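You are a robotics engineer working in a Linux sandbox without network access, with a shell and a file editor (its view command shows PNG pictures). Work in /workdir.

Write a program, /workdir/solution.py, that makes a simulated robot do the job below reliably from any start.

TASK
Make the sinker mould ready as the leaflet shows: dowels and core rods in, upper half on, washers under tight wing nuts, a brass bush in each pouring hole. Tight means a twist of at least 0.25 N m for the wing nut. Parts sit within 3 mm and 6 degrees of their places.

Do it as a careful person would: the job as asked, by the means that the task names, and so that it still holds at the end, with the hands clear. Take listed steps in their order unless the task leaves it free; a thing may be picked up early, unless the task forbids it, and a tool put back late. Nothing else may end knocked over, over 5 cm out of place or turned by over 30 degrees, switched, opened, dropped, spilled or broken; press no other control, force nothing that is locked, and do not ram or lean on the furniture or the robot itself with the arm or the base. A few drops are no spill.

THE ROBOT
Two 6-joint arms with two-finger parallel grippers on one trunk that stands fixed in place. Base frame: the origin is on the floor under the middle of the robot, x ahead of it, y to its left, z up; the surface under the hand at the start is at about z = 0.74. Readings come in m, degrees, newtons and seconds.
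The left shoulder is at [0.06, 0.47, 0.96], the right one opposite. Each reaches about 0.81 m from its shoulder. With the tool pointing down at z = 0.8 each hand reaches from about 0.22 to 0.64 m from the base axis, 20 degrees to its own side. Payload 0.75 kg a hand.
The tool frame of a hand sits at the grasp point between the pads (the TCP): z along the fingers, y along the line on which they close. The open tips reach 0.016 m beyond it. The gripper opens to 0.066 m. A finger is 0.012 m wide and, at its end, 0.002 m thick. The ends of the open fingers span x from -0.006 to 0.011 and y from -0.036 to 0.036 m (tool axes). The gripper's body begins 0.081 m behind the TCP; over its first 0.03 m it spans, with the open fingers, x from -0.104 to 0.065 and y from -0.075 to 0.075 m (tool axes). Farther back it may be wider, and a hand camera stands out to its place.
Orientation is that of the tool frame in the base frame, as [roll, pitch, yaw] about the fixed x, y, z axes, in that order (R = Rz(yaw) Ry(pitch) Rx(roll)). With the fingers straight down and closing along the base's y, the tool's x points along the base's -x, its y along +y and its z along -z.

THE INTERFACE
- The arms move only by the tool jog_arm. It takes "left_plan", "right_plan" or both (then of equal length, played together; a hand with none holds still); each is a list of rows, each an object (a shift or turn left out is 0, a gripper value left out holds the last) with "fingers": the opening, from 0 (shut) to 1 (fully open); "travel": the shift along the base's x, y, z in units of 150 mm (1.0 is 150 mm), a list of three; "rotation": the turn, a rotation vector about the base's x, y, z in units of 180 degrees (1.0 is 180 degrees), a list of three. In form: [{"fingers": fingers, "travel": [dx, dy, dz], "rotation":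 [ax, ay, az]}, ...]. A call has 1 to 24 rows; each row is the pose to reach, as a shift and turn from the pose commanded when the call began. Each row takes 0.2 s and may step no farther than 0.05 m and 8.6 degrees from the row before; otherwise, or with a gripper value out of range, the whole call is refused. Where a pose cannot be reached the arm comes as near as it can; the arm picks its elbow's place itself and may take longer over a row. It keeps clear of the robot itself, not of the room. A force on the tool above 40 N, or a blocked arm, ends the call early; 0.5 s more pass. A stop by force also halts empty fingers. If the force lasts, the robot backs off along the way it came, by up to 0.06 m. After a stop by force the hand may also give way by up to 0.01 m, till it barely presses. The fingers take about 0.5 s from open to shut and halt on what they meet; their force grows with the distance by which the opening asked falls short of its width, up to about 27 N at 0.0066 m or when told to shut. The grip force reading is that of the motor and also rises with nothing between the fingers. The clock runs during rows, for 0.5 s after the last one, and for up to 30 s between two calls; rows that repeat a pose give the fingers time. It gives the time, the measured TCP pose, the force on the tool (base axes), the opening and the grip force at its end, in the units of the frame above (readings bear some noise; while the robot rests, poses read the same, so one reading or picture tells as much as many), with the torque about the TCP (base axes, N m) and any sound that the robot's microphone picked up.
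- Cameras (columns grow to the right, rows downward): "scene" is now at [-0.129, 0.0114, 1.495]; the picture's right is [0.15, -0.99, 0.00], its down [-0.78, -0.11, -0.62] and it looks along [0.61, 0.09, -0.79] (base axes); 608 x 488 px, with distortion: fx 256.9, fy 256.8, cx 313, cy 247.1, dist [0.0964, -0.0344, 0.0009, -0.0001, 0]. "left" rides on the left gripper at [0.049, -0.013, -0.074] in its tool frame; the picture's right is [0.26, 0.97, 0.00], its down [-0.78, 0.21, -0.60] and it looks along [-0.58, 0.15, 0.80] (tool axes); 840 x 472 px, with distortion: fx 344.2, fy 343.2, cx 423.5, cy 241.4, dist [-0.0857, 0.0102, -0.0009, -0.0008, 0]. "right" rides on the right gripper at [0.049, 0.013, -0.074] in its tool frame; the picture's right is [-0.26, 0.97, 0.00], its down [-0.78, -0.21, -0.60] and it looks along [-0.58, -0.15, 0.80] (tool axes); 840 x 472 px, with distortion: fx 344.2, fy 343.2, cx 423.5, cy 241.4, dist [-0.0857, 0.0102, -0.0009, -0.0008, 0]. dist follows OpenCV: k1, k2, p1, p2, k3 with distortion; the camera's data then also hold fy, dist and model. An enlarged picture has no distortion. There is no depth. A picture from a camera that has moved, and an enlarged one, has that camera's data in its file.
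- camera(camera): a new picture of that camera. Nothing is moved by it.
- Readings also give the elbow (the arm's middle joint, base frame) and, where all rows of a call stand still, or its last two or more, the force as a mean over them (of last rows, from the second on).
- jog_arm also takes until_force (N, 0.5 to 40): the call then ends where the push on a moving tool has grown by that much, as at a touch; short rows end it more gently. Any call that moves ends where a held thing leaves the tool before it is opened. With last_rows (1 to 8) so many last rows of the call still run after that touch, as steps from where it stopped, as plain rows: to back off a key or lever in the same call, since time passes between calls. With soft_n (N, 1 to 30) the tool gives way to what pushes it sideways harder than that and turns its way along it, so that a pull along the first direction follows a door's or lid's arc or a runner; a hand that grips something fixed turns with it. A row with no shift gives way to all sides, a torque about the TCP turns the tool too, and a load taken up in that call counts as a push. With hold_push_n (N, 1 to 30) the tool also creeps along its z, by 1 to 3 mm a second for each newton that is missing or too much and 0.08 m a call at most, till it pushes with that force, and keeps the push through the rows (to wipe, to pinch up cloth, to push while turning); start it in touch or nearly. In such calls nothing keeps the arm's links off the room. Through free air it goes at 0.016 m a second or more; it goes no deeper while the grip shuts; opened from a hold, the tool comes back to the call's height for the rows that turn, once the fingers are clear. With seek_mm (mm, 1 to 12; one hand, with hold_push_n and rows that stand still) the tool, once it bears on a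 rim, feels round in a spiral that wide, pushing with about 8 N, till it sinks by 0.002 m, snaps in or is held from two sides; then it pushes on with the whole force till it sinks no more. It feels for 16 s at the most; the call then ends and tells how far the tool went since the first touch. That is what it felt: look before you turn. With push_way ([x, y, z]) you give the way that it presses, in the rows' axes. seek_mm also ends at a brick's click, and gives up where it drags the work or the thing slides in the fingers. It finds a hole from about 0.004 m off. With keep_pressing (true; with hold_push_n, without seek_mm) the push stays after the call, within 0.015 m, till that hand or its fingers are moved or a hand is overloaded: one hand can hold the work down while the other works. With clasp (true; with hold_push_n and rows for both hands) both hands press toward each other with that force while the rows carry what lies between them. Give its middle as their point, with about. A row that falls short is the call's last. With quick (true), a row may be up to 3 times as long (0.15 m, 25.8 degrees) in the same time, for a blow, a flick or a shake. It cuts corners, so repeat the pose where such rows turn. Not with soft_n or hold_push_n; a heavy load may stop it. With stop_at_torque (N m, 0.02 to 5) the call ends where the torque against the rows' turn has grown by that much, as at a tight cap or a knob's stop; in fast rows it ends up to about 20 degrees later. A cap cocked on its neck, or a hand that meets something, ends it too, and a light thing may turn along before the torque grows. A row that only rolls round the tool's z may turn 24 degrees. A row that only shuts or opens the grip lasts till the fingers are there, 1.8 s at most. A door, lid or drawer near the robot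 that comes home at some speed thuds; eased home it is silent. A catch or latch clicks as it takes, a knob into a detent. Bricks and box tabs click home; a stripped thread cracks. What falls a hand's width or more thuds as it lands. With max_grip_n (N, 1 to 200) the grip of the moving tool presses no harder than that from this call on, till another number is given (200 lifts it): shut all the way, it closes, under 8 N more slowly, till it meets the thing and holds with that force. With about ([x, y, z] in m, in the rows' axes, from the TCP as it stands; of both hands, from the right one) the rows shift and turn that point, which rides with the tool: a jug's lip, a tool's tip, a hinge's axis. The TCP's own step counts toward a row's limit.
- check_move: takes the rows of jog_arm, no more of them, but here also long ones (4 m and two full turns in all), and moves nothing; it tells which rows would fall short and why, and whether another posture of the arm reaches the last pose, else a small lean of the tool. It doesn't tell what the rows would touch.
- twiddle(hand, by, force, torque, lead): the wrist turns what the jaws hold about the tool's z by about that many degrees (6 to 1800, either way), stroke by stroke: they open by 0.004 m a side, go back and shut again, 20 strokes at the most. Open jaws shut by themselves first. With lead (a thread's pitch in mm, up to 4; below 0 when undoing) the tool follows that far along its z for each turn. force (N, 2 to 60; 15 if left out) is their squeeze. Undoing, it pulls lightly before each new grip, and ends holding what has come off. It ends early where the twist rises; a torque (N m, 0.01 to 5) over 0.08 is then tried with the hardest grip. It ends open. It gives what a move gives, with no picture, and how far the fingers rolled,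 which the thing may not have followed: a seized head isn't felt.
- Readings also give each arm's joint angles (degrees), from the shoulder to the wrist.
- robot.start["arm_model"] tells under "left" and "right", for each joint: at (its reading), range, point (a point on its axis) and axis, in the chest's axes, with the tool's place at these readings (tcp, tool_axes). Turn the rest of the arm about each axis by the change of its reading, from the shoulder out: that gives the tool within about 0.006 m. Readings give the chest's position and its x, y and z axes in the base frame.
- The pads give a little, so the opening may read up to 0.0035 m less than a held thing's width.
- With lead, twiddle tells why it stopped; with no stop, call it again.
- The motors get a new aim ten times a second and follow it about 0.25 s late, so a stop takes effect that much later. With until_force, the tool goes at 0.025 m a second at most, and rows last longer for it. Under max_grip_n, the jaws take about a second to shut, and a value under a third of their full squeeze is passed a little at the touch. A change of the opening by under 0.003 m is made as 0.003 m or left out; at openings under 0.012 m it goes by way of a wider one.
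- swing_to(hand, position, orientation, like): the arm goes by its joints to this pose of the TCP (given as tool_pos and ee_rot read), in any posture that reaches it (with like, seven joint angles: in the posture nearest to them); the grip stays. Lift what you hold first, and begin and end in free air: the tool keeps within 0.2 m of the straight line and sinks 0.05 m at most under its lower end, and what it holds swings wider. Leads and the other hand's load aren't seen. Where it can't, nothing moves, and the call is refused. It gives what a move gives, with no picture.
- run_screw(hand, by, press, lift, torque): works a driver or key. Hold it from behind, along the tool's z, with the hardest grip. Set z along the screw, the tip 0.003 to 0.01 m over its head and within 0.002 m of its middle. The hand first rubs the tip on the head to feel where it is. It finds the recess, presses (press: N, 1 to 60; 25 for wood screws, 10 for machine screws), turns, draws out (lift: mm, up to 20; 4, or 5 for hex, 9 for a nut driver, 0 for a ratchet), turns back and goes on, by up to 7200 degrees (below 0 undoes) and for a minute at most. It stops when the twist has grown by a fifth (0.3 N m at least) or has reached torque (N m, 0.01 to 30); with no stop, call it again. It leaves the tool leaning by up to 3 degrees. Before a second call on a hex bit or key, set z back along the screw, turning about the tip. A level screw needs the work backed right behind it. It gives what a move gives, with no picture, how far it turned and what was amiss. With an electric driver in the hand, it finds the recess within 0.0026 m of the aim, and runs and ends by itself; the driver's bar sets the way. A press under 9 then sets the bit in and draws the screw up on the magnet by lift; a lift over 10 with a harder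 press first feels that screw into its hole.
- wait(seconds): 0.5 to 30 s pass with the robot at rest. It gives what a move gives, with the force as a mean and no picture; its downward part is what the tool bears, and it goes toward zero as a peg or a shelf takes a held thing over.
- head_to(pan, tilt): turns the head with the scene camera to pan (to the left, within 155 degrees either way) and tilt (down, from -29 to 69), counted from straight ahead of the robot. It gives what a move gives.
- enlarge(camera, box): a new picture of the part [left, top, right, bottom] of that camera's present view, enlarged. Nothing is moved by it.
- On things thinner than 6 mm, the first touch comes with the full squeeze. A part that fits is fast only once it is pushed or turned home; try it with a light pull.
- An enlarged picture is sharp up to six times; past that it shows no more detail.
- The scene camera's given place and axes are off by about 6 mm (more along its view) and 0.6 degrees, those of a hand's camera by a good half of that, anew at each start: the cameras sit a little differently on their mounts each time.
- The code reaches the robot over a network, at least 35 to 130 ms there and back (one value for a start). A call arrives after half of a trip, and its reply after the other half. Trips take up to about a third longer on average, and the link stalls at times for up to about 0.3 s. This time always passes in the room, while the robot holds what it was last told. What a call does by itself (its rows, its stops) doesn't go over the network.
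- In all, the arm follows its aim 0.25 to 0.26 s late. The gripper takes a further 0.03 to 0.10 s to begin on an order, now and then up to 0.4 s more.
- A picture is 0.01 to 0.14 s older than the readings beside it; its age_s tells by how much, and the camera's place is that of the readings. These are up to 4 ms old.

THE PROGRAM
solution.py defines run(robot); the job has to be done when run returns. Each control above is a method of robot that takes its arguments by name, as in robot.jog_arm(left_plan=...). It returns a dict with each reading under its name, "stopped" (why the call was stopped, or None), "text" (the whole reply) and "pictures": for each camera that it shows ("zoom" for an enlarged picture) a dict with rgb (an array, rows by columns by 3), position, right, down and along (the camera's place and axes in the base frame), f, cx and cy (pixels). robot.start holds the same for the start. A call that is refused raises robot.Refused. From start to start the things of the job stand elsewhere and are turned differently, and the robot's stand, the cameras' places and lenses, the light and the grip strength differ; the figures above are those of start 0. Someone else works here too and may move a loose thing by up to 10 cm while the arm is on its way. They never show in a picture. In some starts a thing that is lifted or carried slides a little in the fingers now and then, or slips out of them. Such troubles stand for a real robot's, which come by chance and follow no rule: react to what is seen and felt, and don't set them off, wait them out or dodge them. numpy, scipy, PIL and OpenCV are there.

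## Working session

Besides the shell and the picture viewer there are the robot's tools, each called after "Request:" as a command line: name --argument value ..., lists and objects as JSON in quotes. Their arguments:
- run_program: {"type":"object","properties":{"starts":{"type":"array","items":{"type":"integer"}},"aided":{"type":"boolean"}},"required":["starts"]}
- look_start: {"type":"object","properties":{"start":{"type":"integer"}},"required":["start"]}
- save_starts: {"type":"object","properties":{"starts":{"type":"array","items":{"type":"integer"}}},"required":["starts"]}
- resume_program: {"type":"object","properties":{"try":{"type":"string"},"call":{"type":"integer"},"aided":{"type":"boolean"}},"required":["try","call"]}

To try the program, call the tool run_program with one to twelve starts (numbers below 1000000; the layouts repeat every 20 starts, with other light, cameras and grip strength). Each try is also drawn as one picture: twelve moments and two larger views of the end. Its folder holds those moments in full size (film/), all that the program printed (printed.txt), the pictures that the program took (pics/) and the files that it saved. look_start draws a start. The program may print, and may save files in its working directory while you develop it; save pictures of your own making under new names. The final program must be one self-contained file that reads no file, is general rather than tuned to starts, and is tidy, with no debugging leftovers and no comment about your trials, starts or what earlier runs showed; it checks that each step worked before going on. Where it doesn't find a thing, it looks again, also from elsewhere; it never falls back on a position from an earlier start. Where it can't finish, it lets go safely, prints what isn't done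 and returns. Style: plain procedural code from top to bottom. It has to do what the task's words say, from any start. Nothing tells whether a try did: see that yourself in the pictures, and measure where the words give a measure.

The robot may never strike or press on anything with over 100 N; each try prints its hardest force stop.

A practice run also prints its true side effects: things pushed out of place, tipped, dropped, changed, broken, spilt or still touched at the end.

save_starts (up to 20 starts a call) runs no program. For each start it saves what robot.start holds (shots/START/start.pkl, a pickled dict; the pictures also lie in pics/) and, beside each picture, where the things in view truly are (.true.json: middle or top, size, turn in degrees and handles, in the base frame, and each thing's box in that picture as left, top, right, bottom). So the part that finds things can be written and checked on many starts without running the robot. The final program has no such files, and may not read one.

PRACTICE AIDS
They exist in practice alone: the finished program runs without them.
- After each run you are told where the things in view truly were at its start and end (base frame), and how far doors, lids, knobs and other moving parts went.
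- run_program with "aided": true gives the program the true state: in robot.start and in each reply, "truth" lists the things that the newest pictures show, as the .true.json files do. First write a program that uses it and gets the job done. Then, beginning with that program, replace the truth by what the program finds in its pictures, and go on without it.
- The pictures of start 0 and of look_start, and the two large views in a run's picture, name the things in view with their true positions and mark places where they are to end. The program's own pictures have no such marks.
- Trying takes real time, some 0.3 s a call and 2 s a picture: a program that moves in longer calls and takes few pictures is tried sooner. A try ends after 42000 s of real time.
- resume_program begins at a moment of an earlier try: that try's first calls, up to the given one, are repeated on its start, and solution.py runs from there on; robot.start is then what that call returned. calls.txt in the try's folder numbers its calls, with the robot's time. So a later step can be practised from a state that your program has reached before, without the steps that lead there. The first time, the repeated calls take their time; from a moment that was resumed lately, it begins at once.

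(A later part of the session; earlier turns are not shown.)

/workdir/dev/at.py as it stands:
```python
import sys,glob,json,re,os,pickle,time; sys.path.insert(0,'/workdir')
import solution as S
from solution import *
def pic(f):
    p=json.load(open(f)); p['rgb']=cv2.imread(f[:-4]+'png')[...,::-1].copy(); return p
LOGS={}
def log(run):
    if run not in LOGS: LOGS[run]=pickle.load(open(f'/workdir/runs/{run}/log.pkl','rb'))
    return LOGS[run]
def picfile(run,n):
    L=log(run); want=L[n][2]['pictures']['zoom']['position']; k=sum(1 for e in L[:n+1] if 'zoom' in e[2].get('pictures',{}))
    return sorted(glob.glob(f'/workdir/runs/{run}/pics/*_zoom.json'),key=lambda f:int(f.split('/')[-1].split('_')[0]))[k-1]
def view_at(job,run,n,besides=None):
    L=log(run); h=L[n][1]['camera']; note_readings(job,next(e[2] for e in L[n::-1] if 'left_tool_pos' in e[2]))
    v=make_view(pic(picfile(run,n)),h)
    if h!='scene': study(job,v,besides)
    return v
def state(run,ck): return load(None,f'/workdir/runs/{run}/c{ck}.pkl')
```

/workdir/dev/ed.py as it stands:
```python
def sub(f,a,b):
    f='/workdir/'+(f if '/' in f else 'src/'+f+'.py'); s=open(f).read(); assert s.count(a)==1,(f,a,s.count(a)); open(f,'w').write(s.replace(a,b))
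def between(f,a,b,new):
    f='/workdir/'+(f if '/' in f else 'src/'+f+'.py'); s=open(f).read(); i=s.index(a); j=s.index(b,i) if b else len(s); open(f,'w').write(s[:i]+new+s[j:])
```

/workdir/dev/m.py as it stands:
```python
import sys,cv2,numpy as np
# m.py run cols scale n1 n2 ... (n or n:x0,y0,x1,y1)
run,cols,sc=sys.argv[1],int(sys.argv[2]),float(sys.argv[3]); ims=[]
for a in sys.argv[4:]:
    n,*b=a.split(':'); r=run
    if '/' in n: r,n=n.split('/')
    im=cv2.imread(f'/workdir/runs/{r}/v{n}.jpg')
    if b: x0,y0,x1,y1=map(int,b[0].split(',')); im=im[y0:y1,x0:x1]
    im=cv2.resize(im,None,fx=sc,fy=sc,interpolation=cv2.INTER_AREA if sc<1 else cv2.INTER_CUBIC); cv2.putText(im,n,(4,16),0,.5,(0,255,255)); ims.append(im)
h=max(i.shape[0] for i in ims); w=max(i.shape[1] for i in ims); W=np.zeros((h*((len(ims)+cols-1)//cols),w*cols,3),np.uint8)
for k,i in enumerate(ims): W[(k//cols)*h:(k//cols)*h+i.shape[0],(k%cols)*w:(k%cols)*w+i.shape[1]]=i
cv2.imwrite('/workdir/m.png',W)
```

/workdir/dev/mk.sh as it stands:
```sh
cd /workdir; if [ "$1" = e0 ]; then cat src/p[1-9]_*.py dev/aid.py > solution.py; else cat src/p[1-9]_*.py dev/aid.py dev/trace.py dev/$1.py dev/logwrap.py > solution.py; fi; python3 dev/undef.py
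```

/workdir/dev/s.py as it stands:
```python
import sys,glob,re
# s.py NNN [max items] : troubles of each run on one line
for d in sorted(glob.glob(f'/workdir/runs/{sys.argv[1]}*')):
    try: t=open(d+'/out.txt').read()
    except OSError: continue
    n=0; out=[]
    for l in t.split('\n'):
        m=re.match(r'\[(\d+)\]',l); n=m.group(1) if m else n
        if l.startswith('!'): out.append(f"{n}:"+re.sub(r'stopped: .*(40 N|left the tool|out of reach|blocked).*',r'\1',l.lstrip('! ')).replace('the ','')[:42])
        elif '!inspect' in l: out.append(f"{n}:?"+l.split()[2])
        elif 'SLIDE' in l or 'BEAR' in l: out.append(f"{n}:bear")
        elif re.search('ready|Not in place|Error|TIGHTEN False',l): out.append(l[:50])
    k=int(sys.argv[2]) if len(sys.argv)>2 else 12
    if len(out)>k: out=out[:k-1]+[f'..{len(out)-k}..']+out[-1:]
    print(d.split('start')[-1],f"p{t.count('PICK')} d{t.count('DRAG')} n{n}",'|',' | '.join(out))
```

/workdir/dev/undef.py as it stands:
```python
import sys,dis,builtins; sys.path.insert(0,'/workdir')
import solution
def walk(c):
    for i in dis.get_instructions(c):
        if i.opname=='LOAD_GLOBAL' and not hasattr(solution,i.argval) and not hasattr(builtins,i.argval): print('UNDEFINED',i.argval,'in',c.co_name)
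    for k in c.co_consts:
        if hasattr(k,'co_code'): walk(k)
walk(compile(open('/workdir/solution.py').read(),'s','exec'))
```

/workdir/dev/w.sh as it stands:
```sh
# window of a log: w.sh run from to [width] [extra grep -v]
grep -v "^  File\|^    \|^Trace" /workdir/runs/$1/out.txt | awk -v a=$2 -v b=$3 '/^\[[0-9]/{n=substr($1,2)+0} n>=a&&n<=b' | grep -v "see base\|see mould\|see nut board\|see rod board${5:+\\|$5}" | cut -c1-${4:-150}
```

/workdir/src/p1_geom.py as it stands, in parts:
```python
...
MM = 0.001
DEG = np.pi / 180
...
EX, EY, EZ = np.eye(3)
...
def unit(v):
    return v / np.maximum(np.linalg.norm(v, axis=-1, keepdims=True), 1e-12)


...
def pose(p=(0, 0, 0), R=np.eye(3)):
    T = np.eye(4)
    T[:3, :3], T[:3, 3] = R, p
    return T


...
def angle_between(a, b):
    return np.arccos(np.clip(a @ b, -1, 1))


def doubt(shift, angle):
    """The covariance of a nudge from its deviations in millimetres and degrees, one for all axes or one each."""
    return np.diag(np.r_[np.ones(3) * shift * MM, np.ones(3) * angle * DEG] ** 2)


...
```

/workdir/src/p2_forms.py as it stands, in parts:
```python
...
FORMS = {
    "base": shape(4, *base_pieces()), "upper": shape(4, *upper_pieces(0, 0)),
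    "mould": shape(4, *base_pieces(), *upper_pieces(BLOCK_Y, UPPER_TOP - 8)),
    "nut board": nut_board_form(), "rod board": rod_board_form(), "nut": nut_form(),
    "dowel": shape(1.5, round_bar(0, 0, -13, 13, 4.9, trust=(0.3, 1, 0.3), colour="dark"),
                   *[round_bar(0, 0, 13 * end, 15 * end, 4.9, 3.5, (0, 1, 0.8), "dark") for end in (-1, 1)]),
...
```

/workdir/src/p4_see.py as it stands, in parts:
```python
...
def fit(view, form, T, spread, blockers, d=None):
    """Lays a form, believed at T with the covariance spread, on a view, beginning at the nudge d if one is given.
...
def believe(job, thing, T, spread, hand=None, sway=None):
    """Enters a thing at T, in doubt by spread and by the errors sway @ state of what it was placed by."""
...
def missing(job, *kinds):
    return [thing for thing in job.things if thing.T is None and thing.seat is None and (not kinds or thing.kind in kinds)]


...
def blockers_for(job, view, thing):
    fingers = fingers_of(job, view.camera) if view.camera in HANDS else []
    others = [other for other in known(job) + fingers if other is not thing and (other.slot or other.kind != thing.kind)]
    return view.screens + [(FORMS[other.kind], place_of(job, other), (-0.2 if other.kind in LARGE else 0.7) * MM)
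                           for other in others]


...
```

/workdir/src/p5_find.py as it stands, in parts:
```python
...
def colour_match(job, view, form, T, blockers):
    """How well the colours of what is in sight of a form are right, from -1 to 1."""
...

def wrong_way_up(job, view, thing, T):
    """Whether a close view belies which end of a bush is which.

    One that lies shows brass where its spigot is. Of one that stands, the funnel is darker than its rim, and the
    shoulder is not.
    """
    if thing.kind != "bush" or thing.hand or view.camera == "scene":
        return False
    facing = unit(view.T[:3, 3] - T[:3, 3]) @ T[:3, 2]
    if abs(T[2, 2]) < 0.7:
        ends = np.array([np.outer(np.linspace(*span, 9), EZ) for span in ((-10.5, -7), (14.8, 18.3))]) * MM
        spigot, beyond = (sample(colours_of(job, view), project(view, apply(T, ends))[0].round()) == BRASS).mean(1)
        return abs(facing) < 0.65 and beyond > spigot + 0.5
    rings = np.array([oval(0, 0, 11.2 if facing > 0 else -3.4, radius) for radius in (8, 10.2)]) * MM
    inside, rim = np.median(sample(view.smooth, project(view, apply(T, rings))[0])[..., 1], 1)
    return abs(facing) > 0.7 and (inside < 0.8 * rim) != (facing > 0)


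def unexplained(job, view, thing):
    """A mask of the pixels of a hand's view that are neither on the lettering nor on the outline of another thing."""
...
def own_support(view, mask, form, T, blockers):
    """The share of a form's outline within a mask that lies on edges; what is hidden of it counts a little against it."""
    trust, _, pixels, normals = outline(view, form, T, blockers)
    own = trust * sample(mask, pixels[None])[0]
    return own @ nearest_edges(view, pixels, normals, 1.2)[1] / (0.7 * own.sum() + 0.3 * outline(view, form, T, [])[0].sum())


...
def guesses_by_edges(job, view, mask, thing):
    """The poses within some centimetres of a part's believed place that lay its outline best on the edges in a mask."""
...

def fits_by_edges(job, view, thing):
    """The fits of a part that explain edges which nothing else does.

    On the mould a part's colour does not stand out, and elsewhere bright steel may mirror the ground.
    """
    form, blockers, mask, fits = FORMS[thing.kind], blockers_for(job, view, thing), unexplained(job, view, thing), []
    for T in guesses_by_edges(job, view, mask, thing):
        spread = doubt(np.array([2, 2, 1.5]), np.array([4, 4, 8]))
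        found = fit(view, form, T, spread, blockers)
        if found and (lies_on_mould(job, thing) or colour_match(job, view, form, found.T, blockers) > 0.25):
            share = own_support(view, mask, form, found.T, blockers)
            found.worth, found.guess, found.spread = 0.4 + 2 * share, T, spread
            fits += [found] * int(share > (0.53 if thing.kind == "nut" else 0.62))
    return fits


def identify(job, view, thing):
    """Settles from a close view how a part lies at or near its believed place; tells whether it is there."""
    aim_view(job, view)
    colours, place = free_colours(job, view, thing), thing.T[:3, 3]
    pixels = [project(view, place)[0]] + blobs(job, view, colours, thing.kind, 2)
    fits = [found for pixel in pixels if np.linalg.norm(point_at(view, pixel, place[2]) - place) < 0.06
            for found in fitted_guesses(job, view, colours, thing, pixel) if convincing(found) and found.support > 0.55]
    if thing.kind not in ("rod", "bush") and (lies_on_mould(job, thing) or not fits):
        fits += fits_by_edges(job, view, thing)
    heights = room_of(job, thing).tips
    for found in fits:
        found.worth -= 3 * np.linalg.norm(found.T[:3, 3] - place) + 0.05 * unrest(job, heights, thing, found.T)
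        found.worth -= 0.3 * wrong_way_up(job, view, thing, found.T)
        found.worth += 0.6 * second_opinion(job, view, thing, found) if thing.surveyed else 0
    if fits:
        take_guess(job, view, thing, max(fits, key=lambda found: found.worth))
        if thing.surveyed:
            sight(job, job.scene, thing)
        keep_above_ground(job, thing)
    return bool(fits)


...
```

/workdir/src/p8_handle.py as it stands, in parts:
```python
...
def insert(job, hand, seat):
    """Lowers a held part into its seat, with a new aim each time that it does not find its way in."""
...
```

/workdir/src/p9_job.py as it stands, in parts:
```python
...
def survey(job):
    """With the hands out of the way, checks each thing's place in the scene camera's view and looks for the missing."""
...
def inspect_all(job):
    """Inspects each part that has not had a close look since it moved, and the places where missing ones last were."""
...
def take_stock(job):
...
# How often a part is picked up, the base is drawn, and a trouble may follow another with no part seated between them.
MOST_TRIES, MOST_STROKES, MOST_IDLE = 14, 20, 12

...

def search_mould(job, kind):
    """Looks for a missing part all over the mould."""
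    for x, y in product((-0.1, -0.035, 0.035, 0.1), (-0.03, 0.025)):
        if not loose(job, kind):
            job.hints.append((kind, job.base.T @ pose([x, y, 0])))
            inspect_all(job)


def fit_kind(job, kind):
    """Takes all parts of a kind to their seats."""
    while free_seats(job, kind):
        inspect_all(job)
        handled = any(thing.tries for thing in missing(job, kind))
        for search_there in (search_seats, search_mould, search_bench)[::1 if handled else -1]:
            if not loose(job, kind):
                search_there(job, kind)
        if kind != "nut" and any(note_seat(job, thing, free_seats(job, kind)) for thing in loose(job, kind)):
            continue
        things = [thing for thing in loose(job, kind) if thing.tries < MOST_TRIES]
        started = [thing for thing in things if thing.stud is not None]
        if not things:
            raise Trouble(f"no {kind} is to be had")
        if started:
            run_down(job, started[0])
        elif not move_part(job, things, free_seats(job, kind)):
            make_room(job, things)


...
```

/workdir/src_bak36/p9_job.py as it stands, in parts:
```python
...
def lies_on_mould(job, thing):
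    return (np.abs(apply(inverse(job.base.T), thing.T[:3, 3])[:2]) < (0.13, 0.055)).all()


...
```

```bash
cd /workdir && python3 dev/m.py 049_start318 3 0.6 451 506 556 561 614 647; bash dev/w.sh 049_start318 649 760 150 "misfit" | head -40;  bash dev/w.sh 049_start311 740 832 200 "misfit\|jaws" | tail -22
```

```text
[649]   see washer  NOT SEEN [0.0, 0.0, 0.0, 0.0, 0.0, 0.0] err[50.4, 247.5, -37.9] tilt 65/0
!! the washer is not where it was
[649] CLEAR
[663] discover scene [('washer#11', [594.4, -447.8, 740.9])]
[663] SURVEY doubts [] rss 360
[668] discover right ['washer#11']
[668] !inspect washer#11 False [594.4, -447.8, 740.9] None 
[674] discover left ['washer#11']
[674] !inspect washer#11 False [361.4, 131.5, 750.0] None 
[676]   see washer  NOT SEEN [0.0, 0.0, 0.0, 0.0, 0.0, 0.0] err[51.5, 205.3, 0.0] tilt 0/0
[680] discover left ['washer#11']
[680] !inspect washer#11 False [314.5, 94.8, 759.7] None 
[682] inspect washer#11 True [368.0, 81.9, 798.0] [-15.8, 49.6, -46.1] err[41.1, 247.5, -38.1] tilt 64/0
[682] PUSH washer#11
[684]   see washer  NOT SEEN [0.0, 0.0, 0.0, 0.0, 0.0, 0.0] err[41.1, 247.5, -38.1] tilt 64/0
!! the washer is not where it was
[684] CLEAR
!FORGET
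[698] discover scene [('washer#11', [381.6, -299.3, 755.1]), ('nut#13', [480.9, -393.1, 759.7]), ('nut#14', [518.0, -288.8, 760.3]), ('bush#15', [507.
[698] SURVEY doubts [] rss 408
[719] CALIBRATED [] [-0.9  0.1 -0.2  2.8 -4.5 -2.4] [ 0.2  0.1 -0.1 -0.7 -0.  -3.2]
[721] inspect washer#11 True [381.7, -298.5, 755.2] [-4.6, 2.6, 6.6] err[3.1, -0.9, 0.8] tilt 0/0
[723] inspect nut#13 True [480.6, -392.7, 759.8] [-0.3, 0.1, 0.5] tilt 91
[725] inspect nut#14 True [518.0, -288.4, 760.4] [0.4, -0.1, -0.5] tilt 89
[728] inspect bush#19 True [476.7, 182.1, 762.0] [-1.8, -0.6, 2.2] err[2.9, -0.4, 1.2] tilt 1/0
[730] inspect bush#17 True [423.2, 176.7, 763.5] [-0.4, -0.1, 0.6] err[2.8, -0.4, 1.1] tilt 1/0
[732] inspect bush#15 True [509.7, 265.5, 763.9] [-2.0, -0.8, 2.3] err[2.7, -0.3, 1.2] tilt 1/0
[734] inspect bush#18 True [372.6, 340.6, 763.9] [0.5, 0.2, -0.3] err[3.1, -0.2, 0.6] tilt 3/0
[736] inspect bush#16 True [374.5, 387.7, 763.8] [0.1, -0.1, -0.0] err[2.5, -0.4, 0.8] tilt 1/0
[736] PICK washer#11 [377.2, -296.0, 761.8] up [0.01, 0.0, 1.0] right grip 11 cost 3.4/0.7
[739]   see washer  0.82 w71 [0.1, 0.2, 0.1, 0.0, -0.6, 0.0] err[3.3, -0.8, 0.9] tilt 1/0
[741]   see washer  0.85 w71 [-0.0, 0.1, 0.1, 0.1, -1.0, 0.0] err[3.2, -0.7, 1.0] tilt 2/0
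[742]   jaws 31.8 -> 32.0 N 0.0
[748]   jaws 0.0 -> 20.2 N 25.0
[750]   see washer held 0.85 w55 [0.3, 0.1, 0.1, 0.7, -1.2, 0.2] err[3.7, -0.9, 0.4] tilt 3/0
[750] INSERT [-106.0, 18.0, 50.0]
[752]   see washer held 0.85 w54 [0.1, 0.1, -0.1, 0.4, -0.4, 0.1] err[2.5, -0.9, 0.4] tilt 0/4
[757]   see washer held 0.83 w53 [-0.0, -0.1, -0.0, 0.1, -0.3, 0.0] err[2.3, -0.5, 0.2] tilt 0/4
[740] CAUGHT [-0.2, -0.0, -0.0] [-7.3  6.2 -0.3] [ -6.6   6.6 -12.2]
[743]   on stud 7.2 yaw -52 (149) tilt 0
[746]   on stud 7.6 yaw -53 (-52) tilt 0
[752]   on stud 7.0 yaw 13 (11) tilt 0
[760]   on stud 6.3 yaw 15 (12) tilt 0
[766]   on stud 5.7 yaw 13 (12) tilt 0
[774]   on stud 5.0 yaw 8 (13) tilt 0
[781]   on stud 4.4 yaw 15 (13) tilt 0
[788]   on stud 3.8 yaw 9 (12) tilt 0
[794]   on stud 3.2 yaw 14 (12) tilt 0
[802]   on stud 2.6 yaw 15 (11) tilt 0
[811]   on stud 2.0 yaw 15 (11) tilt 0
[831] TIGHTEN False [0.49, 0.31, 0.31, 0.46, 0.45, 0.48, 0.38, 0.44, 0.23, 0.43, 0.42, 0.5, 0.37, 0.4, 0.41, -0.05]
```

View /workdir/m.png

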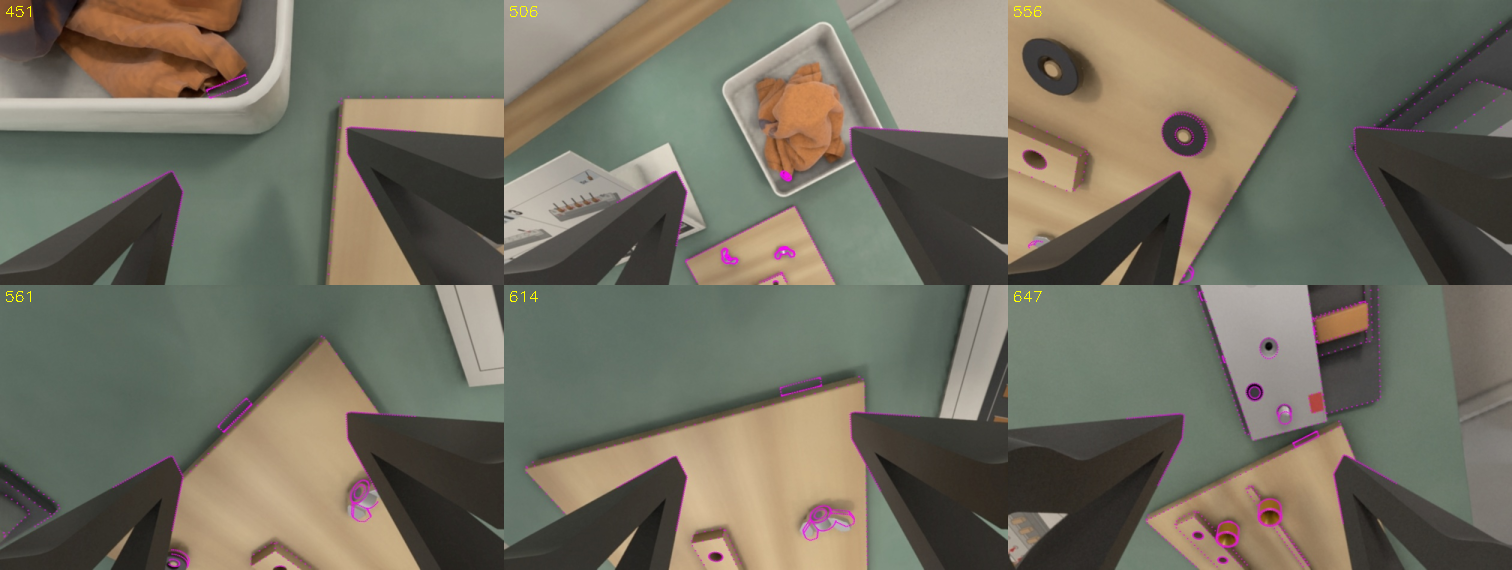

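```bash
cd /workdir && bash dev/w.sh 049_start312 185 345 130 "jaws" | awk 'NR<16 || NR%4==0' | head -60; echo; bash dev/w.sh 049_start300 395 470 140 "jaws" | head -30
```

```text
[185]   see dowel held 0.76 w35 [0.4, -0.0, -0.0, -0.0, 0.2, -0.0] err[-1.2, -3.2, 0.5] tilt 2/0
[185] INSERT [-89.0, 33.0, 32.0]
[187]   see dowel held 0.81 w36 [0.4, 0.1, -0.1, -0.2, 1.2, -0.0] err[1.3, -1.6, -0.1] tilt 1/2
[192]   see dowel held 0.80 w39 [0.3, 0.1, -0.2, -0.2, 0.5, -0.0] err[1.0, -1.8, 0.3] tilt 1/1
[192]   misfit [[0.4, -0.2, 18.3]] F [3.1 5.9 1.9]
[195]   misfit [[0.1, 0.7, 18.2]] F [4.3 5.6 0.4]
[198]   misfit [[-0.0, 0.1, 17.4]] F [4.5 6.5 0.3]
[199]   misfit [[-0.2, 0.3, 14.2]] F [4.7 6.6 0.8]
[200]   misfit [[-0.1, 0.2, 11.4]] F [3.1 5.  0.2]
[201]   misfit [[-0.1, 0.5, 8.8]] F [2.7 5.3 1. ]
[202]   misfit [[0.1, 0.6, 2.5]] F [2.7 6.4 0.1]
[203]   misfit [[0.1, 0.2, 0.6]] F [-8.1 -9.9  5.2]
[203]   misfit [[0.1, 0.2, 0.6]] F [-8.1 -9.9  5.2]
[203]   misfit [[0.1, 0.2, 0.6]] F [-8.1 -9.9  5.2]
[203]   misfit [[0.1, 0.2, 0.6]] F [-8.1 -9.9  5.2]
[203]   misfit [[0.1, 0.2, 0.6]] F [-8.1 -9.9  5.2]
[208]   see dowel  0.80 w58 [0.5, -0.1, -0.0, -0.1, -1.6, -0.1] err[0.2, -2.6, 0.2] tilt 2/0
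[221]   see dowel held 0.76 w39 [0.1, -0.1, -0.3, 0.5, 0.1, 0.1] err[0.5, -2.5, 0.8] tilt 1/4
[228]   misfit [[1.4, 1.3, 15.3]] F [ 5.2 11.2  4. ]
[232]   see dowel held 0.63 w27 [-0.4, -0.6, -1.1, 0.1, 3.5, 0.1] err[0.1, -2.2, -5.0] tilt 7/9
[236]   misfit [[-0.4, 0.6, 20.4]] F [ 4.8 10.8 -0.1]
[242]   misfit [[0.3, 1.0, 10.7]] F [ 6.3 13.2  5.8]
[246]   see dowel held NOT SEEN [0.0, 0.0, 0.0, 0.0, 0.0, 0.0] err[0.7, -2.6, -9.5] tilt 2/1
[250]   misfit [[1.6, 0.0, 28.4]] F [2.7 5.5 1.3]
[256]   misfit [[0.6, 1.7, 11.4]] F [4.5 9.7 7.9]
[260]   see dowel held 0.80 w47 [0.3, 0.3, -3.9, 0.0, -13.4, 0.3] err[1.5, -2.0, 0.7] tilt 10/10
[264]   misfit [[-0.1, 0.0, 15.0]] F [3.6 8.8 1.1]
[268]   misfit [[0.2, 1.1, 9.2]] F [ 0.5  2.9 10. ]
[271]   misfit [[-0.4, -0.2, 9.9]] F [0.6 0.9 0. ]
[278]   misfit [[-0.8, 0.4, 15.4]] F [ 3.1  7.9 -0.5]
[284]   misfit [[-0.0, 0.2, 9.8]] F [ -6.2 -13.    4.1]
[288]   see dowel held 0.76 w42 [0.1, -0.3, -0.3, 0.5, 2.5, 0.3] err[0.9, -3.5, 1.1] tilt 9/14
[292]   misfit [[0.6, 0.1, 17.4]] F [3.1 8.1 0.8]
[302]   misfit [[-0.2, 0.5, 15.2]] F [2.8 9.1 5.9]
[304]   misfit [[0.4, 1.4, 15.1]] F [ -7.6 -19.4   8.7]
!! the dowel does not go in
[314]   see dowel held 0.80 w48 [0.0, 0.1, -0.1, -0.4, -0.2, -0.1] err[0.8, -1.2, 1.5] tilt 1/1
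[335] PICK dowel#3 [341.9, -229.8, 755.0] up [0.01, -0.02, 1.0] right grip 33 cost 0.8/0.4

[402]   see washer held 0.85 w64 [0.3, 0.1, 0.2, -0.9, -0.1, 0.0] err[3.5, 2.3, -0.4] tilt 1/0
[402] INSERT [-106.0, 18.0, 50.0]
[404]   see washer held 0.79 w64 [0.0, -0.0, -0.1, -0.2, 0.3, -0.0] err[2.9, 2.2, -0.1] tilt 1/1
[409]   see washer held 0.78 w64 [0.0, 0.0, -0.0, -0.2, 0.1, 0.0] err[2.3, 1.8, -0.3] tilt 1/0
[409]   misfit [[-0.2, 0.3, 14.6]] F [5.1 7.2 0.6]
[410]   misfit [[0.7, 0.8, 13.5]] F [4.8 6.3 0.4]
[411]   misfit [[0.3, 1.3, 10.3]] F [3.9 8.  2.5]
[412]   misfit [[0.9, 0.9, 7.9]] F [4.2 8.3 7.3]
[412]   misfit [[0.9, 0.9, 7.9]] F [4.2 8.3 7.3]
[412]   misfit [[0.9, 0.9, 7.9]] F [4.2 8.3 7.3]
[415]   see washer  NOT SEEN [0.0, 0.0, 0.0, 0.0, 0.0, 0.0] err[2.6, 0.4, -9.0] tilt 0/35
!! the washer does not sit right
[415] CLEAR
[429] SURVEY doubts [] rss 325
[431] inspect washer#11 True [297.6, -75.6, 790.0] [0.8, 0.8, 8.9] err[3.4, 1.2, -0.1] tilt 33/35
[431] !UNSEATED washer#11 [0.9, -0.3, 8.9] 33.4
[431] PICK washer#11 [298.4, -74.8, 798.9] up [0.07, 0.55, 0.83] left grip 8 cost 1.8/1.3
[435]   see washer  0.84 w75 [-0.3, 0.0, 0.2, -0.5, 0.3, 1.0] err[3.1, 1.2, 0.1] tilt 34/35
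[437]   see washer  0.81 w79 [0.0, -0.0, 0.1, -2.7, 1.5, 1.7] err[3.1, 1.2, 0.2] tilt 37/35
[445]   see washer held 0.83 w58 [-0.2, -0.0, -0.1, 2.1, 2.9, 0.2] err[2.8, 1.1, 0.0] tilt 34/33
[445] INSERT [106.0, 18.0, 50.0]
[447]   see washer held 0.77 w58 [0.1, -0.0, -0.1, 1.5, 1.5, 0.1] err[2.6, 1.8, 0.2] tilt 2/2
[452]   see washer held 0.79 w58 [0.1, -0.1, -0.1, -0.0, 0.0, 0.0] err[3.0, 1.8, 0.7] tilt 0/1
[452]   misfit [[0.1, -0.7, 15.5]] F [ 4.6 -6.2  1.6]
[455]   misfit [[-0.7, 0.2, 14.6]] F [ 4.7 -5.8  1.1]
[458]   misfit [[0.2, 1.2, 13.2]] F [ 5.2 -6.9 -0.1]
[461]   misfit [[-0.3, -0.7, 14.4]] F [ 5.4 -5.9  0.7]
[464]   misfit [[-0.2, 0.8, 14.4]] F [ 5.  -5.3  0.3]
[467]   misfit [[0.5, 0.1, 14.3]] F [ 4.9 -5.9  1.4]
[468]   misfit [[0.4, -1.0, 12.9]] F [ 4.  -4.8  0.5]
```

```bash
cd /workdir && for r in 043 044 045 046 047 049; do python3 dev/s.py $r 0 | awk '{printf "%d:%s ", $1%20, $3}'; echo; done; bash dev/w.sh 049_start301 95 142 150 | head -40
```

```text
0:d2 2:d4 3:d4 7:d3 9:d4 10:d5 11:d3 14:d3 15:d2 17:d3 18:d3 19:d4 
1:d9 2:d4 3:d3 4:d4 5:d3 6:d4 8:d1 11:d3 12:d5 13:d6 16:d5 11:d3 
0:d2 1:d13 3:d4 7:d6 9:d3 10:d5 11:d3 14:d2 15:d2 17:d3 18:d3 19:d4 
1:d7 2:d4 3:d2 4:d6 5:d3 6:d2 8:d1 11:d3 12:d5 13:d6 16:d8 11:d3 
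0:d2 1:d8 3:d3 7:d3 9:d4 10:d6 14:d3 15:d2 17:d3 18:d3 19:d5 11:d3 
0:d1 1:d17 2:d6 3:d5 6:d3 7:d6 9:d4 11:d4 12:d5 15:d2 17:d3 18:d4 
[97]   jaws 31.6 -> 31.6 N 0.1
[99]   see bush  0.80 w110 [0.8, 0.3, 0.2, 0.3, 0.4, -0.5] err[3.1, 0.7, 0.1] tilt 89/90
[99] DRAG left -1 4 tool z [ 0.  0. -1.] to [464.63  15.92 -10.25]
[104]   jaws 0.0 -> 51.9 N 33.7
[110]   jaws 66.0 -> 65.8 N 0.0
[112]   base at [470.5, 13.3] -9.7
[112] PICK rod#6 [423.8, 210.0, 745.7] up [-0.04, 1.0, -0.03] left grip 99 cost 6.1/6.1
[114]   see rod  0.78 w96 [-0.2, -0.3, 0.3, 1.7, -0.1, 0.2] err[0.6, 0.6, -0.0] tilt 90/0
[116]   see rod  0.76 w87 [0.2, -0.1, 0.4, 1.1, -0.3, 0.2] err[0.8, 0.6, 0.4] tilt 89/0
[117]   jaws 13.8 -> 14.2 N 0.0
[123]   jaws 0.0 -> 0.0 N 25.6
[124]   jaws 13.8 -> 13.9 N 0.1
!! the fingers missed the rod
[124] CLEAR
[138]   see upper  0.85 w303 [0.0, -0.4, -0.3, 0.1, 0.1, 0.2] err[1.3, 2.9, 0.4] tilt 0/0
[138] discover scene [('rod#6', [415.0, 210.2, 745.7])]
[138] SURVEY doubts [] rss 321
[140] inspect rod#6 True [415.0, 210.2, 745.7] [-0.6, -0.4, 0.8] err[0.4, 0.8, 0.6] tilt 89/0
[140] DRAG left -1 2 tool z [ 0.  0. -1.] to [458.25   5.34  -6.16]
```

```bash
cd /workdir && python3 - <<'EOF'
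import sys; sys.path.insert(0,'dev')
from ed import *
between('p5_find','def fits_by_edges','def identify','''def fits_by_edges(job, view, thing):
    """The fits of a part that explain edges which nothing else does.

    On the mould a part's colour does not stand out, and elsewhere a dowel may mirror the ground. A washer that would be
    seen edge-on is left out, since any straight edge passes for one.
    """
    form, blockers, mask, fits = FORMS[thing.kind], blockers_for(job, view, thing), unexplained(job, view, thing), []
    for T in guesses_by_edges(job, view, mask, thing):
        spread = doubt(np.array([2, 2, 1.5]), np.array([4, 4, 8]))
        found = fit(view, form, T, spread, blockers)
        if not found or thing.kind == "washer" and abs(facing_of(view, found.T)) < 0.35:
            continue
        if lies_on_mould(job, thing) or colour_match(job, view, form, found.T, blockers) > 0.25:
            share = own_support(view, mask, form, found.T, blockers)
            found.worth, found.guess, found.spread = 0.4 + 2 * share, T, spread
            fits += [found] * int(share > (0.53 if thing.kind == "nut" else 0.62))
    return fits


''')
sub('p5_find','''    if thing.kind not in ("rod", "bush") and (lies_on_mould(job, thing) or not fits):''','''    if lies_on_mould(job, thing) and thing.kind not in ("rod", "bush") or thing.kind == "dowel" and not fits:''')
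sub('p5_find','''def wrong_way_up(job, view, thing, T):''','''def facing_of(view, T):
    """How nearly the axis of a part at T points at the camera, from -1 to 1."""
    return unit(view.T[:3, 3] - T[:3, 3]) @ T[:3, 2]


def wrong_way_up(job, view, thing, T):''')
sub('p5_find','''    facing = unit(view.T[:3, 3] - T[:3, 3]) @ T[:3, 2]
''','''    facing = facing_of(view, T)
''')
sub('p9_job','MOST_TRIES, MOST_STROKES, MOST_IDLE = 14, 20, 12','MOST_TRIES, MOST_STROKES, MOST_IDLE = 14, 35, 12')
sub('p9_job','''def search_mould(job, kind):''','''def search_scene(job, kind):
    """Looks for a missing part in a new view of the whole bench, also where it was hidden or not made out before."""
    job.mistakes = [mistake for mistake in job.mistakes if mistake[0] != kind]
    survey(job)
    inspect_all(job)


def search_mould(job, kind):''')
sub('p9_job','''        handled = any(thing.tries for thing in missing(job, kind))
        for search_there in (search_seats, search_mould, search_bench)[::1 if handled else -1]:
''','''        if any(thing.tries for thing in missing(job, kind)):
            searches = search_seats, search_scene, search_mould, search_bench
        else:
            searches = search_scene, search_bench, search_mould, search_seats
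        for search_there in searches:
''')
EOF
grep -n "def fit_kind" -A28 src/p9_job.py; cat dev/rp.py | head -50
```

```text
255:def fit_kind(job, kind):
256-    """Takes all parts of a kind to their seats."""
257-    while free_seats(job, kind):
258-        inspect_all(job)
259-        if any(thing.tries for thing in missing(job, kind)):
260-            searches = search_seats, search_scene, search_mould, search_bench
261-        else:
262-            searches = search_scene, search_bench, search_mould, search_seats
263-        for search_there in searches:
264-            if not loose(job, kind):
265-                search_there(job, kind)
266-        if kind != "nut" and any(note_seat(job, thing, free_seats(job, kind)) for thing in loose(job, kind)):
267-            continue
268-        things = [thing for thing in loose(job, kind) if thing.tries < MOST_TRIES]
269-        started = [thing for thing in things if thing.stud is not None]
270-        if not things:
271-            raise Trouble(f"no {kind} is to be had")
272-        if started:
273-            run_down(job, started[0])
274-        elif not move_part(job, things, free_seats(job, kind)):
275-            make_room(job, things)
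276-
277-
278-def bring_mould_near(job):
279-    """Draws the base to where the hands can work on it, after taking the parts on its way aside."""
280-    before = job.strokes
281-    while job.strokes < MOST_STROKES and np.linalg.norm(job.base.T[:3, 3] - job.drawn_to) > 0.02:
282-        strokes = plan_drags(job)
283-        if not strokes:
# replay robot: gives the logged replies of a run from call n on
import sys; sys.path.insert(0,'/workdir/dev')
from at import *
class Diverged(Exception): pass
class Replay:
    class Refused(Exception): pass
    def __init__(s,run,n):
        s.run,s._n,s.L=run,int(n),log(run); s._log=s.L[:s._n+1]
        s.files=sorted(glob.glob(f'/workdir/runs/{run}/pics/*_zoom.json'),key=lambda f:int(f.split('/')[-1].split('_')[0]))
    def __getattr__(s,name):
        def f(**k):
            if s._n+1>=len(s.L) or s.L[s._n+1][0]!=name: raise Diverged(f'{s._n+1} {name}')
            s._n+=1; e=s.L[s._n]; s._log.append(e); r=dict(e[2])
            if 'zoom' in r.get('pictures',{}): r['pictures']={'zoom':pic(s.files[sum(1 for e in s._log if 'zoom' in e[2].get('pictures',{}))-1])}
            elif name=='camera':
                c=k['camera']; fs=sorted(glob.glob(f'/workdir/runs/{s.run}/pics/*_{c}.json'),key=lambda f:int(f.split('/')[-1].split('_')[0]))
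                r['pictures']={c:pic(fs[-1])}
            return r
        return f
def replay(run,n):
    job=state(run,n); job.robot=Replay(run,n); return job
```

```bash
cd /workdir && python3 - <<'EOF'
import sys; sys.path.insert(0,'dev')
from ed import *
sub('p9_job','''    job.mistakes = [mistake for mistake in job.mistakes if mistake[0] != kind]
    survey(job)
    inspect_all(job)
''','''    job.mistakes = [mistake for mistake in job.mistakes if mistake[0] != kind]
    take_stock(job)
''')
EOF
bash dev/mk.sh e0; cat > dev/q1.py <<'EOF'
import sys; sys.path.insert(0,'/workdir/dev')
from at import *
for R,kind,i,ck,n,p in (('047_start260','dowel',1,94,41,(328,-316.4,754.5)),('047_start260','dowel',1,381,465,(324,-318,754.5)),('047_start260','dowel',1,94,58,(601.3,-390.8,743.8)),('047_start260','dowel',1,187,202,(269.1, 127.3, 764.5)),
   ('049_start318','washer',1,469,451,(595.1, -447.7, 740.3)),('049_start318','washer',0,561,561,(504.0, -198.4, 743.2)),('049_start318','washer',0,614,614,(492.8, -195.0, 752.0)),('049_start318','washer',0,614,647,(367.9, 81.9, 798.0)),('049_start318','washer',0,614,682,(367.9, 81.9, 798.0)),('049_start300','washer',0,431,431,(297.6, -75.6, 790.0))):
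    job=state(R,ck); th=[t for t in job.things if t.kind==kind][i]
    th.T=None; th.seat=None
    v=view_at(job,R,n)
    believe(job,th,pose(np.array(p)*MM),doubt(5,5)); th.surveyed=False
    r=identify(job,v,th)
    print(R,n,r,np.round(th.T[:3,3]*1e3),round(angle_between(th.T[:3,2],EZ)/DEG))
EOF
python3 dev/q1.py
```

```text
047_start260 41 True [ 328. -317.  755.] 0
047_start260 465 True [ 324. -318.  756.] 1
047_start260 58 False [ 601. -391.  744.] 0
047_start260 202 False [269. 127. 765.] 0
049_start318 451 False [ 595. -448.  740.] 0
049_start318 561 False [ 504. -198.  743.] 0
049_start318 614 False [ 493. -195.  752.] 0
049_start318 647 False [368.  82. 798.] 0
049_start318 682 False [368.  82. 798.] 0
049_start300 431 True [299. -74. 796.] 33
```

```bash
cd /workdir && cp -r src src_bak50 && cat src/p[1-9]_*.py > solution.py && python3 dev/undef.py; python3 -c "import solution" && head -30 solution.py && grep -n "open(\|pickle\|truth\|imwrite" solution.py; df -h /workdir | tail -1
```

```text
"""Makes the sinker mould ready.

Everything on the bench is a wire model that is laid on the edges in the pictures. One Kalman filter holds
the places of the things together with the errors of the cameras and of the arms' readings. Each part is
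taken to its seat by the cheapest chain of grips, and is set down on the way where it has to be turned up
or passed to the other hand.
"""
from itertools import product

import cv2
import numpy as np
from scipy.spatial.transform import Rotation

MM = 0.001
DEG = np.pi / 180
TABLE = 0.74
EX, EY, EZ = np.eye(3)
HANDS = ("left", "right")


class Record:
    """Named values."""

    def __init__(self, **values):
        vars(self).update(values)


class Trouble(Exception):
    """A step did not go as it should."""

/dev/vda        252G   20G   62G  25% /
```

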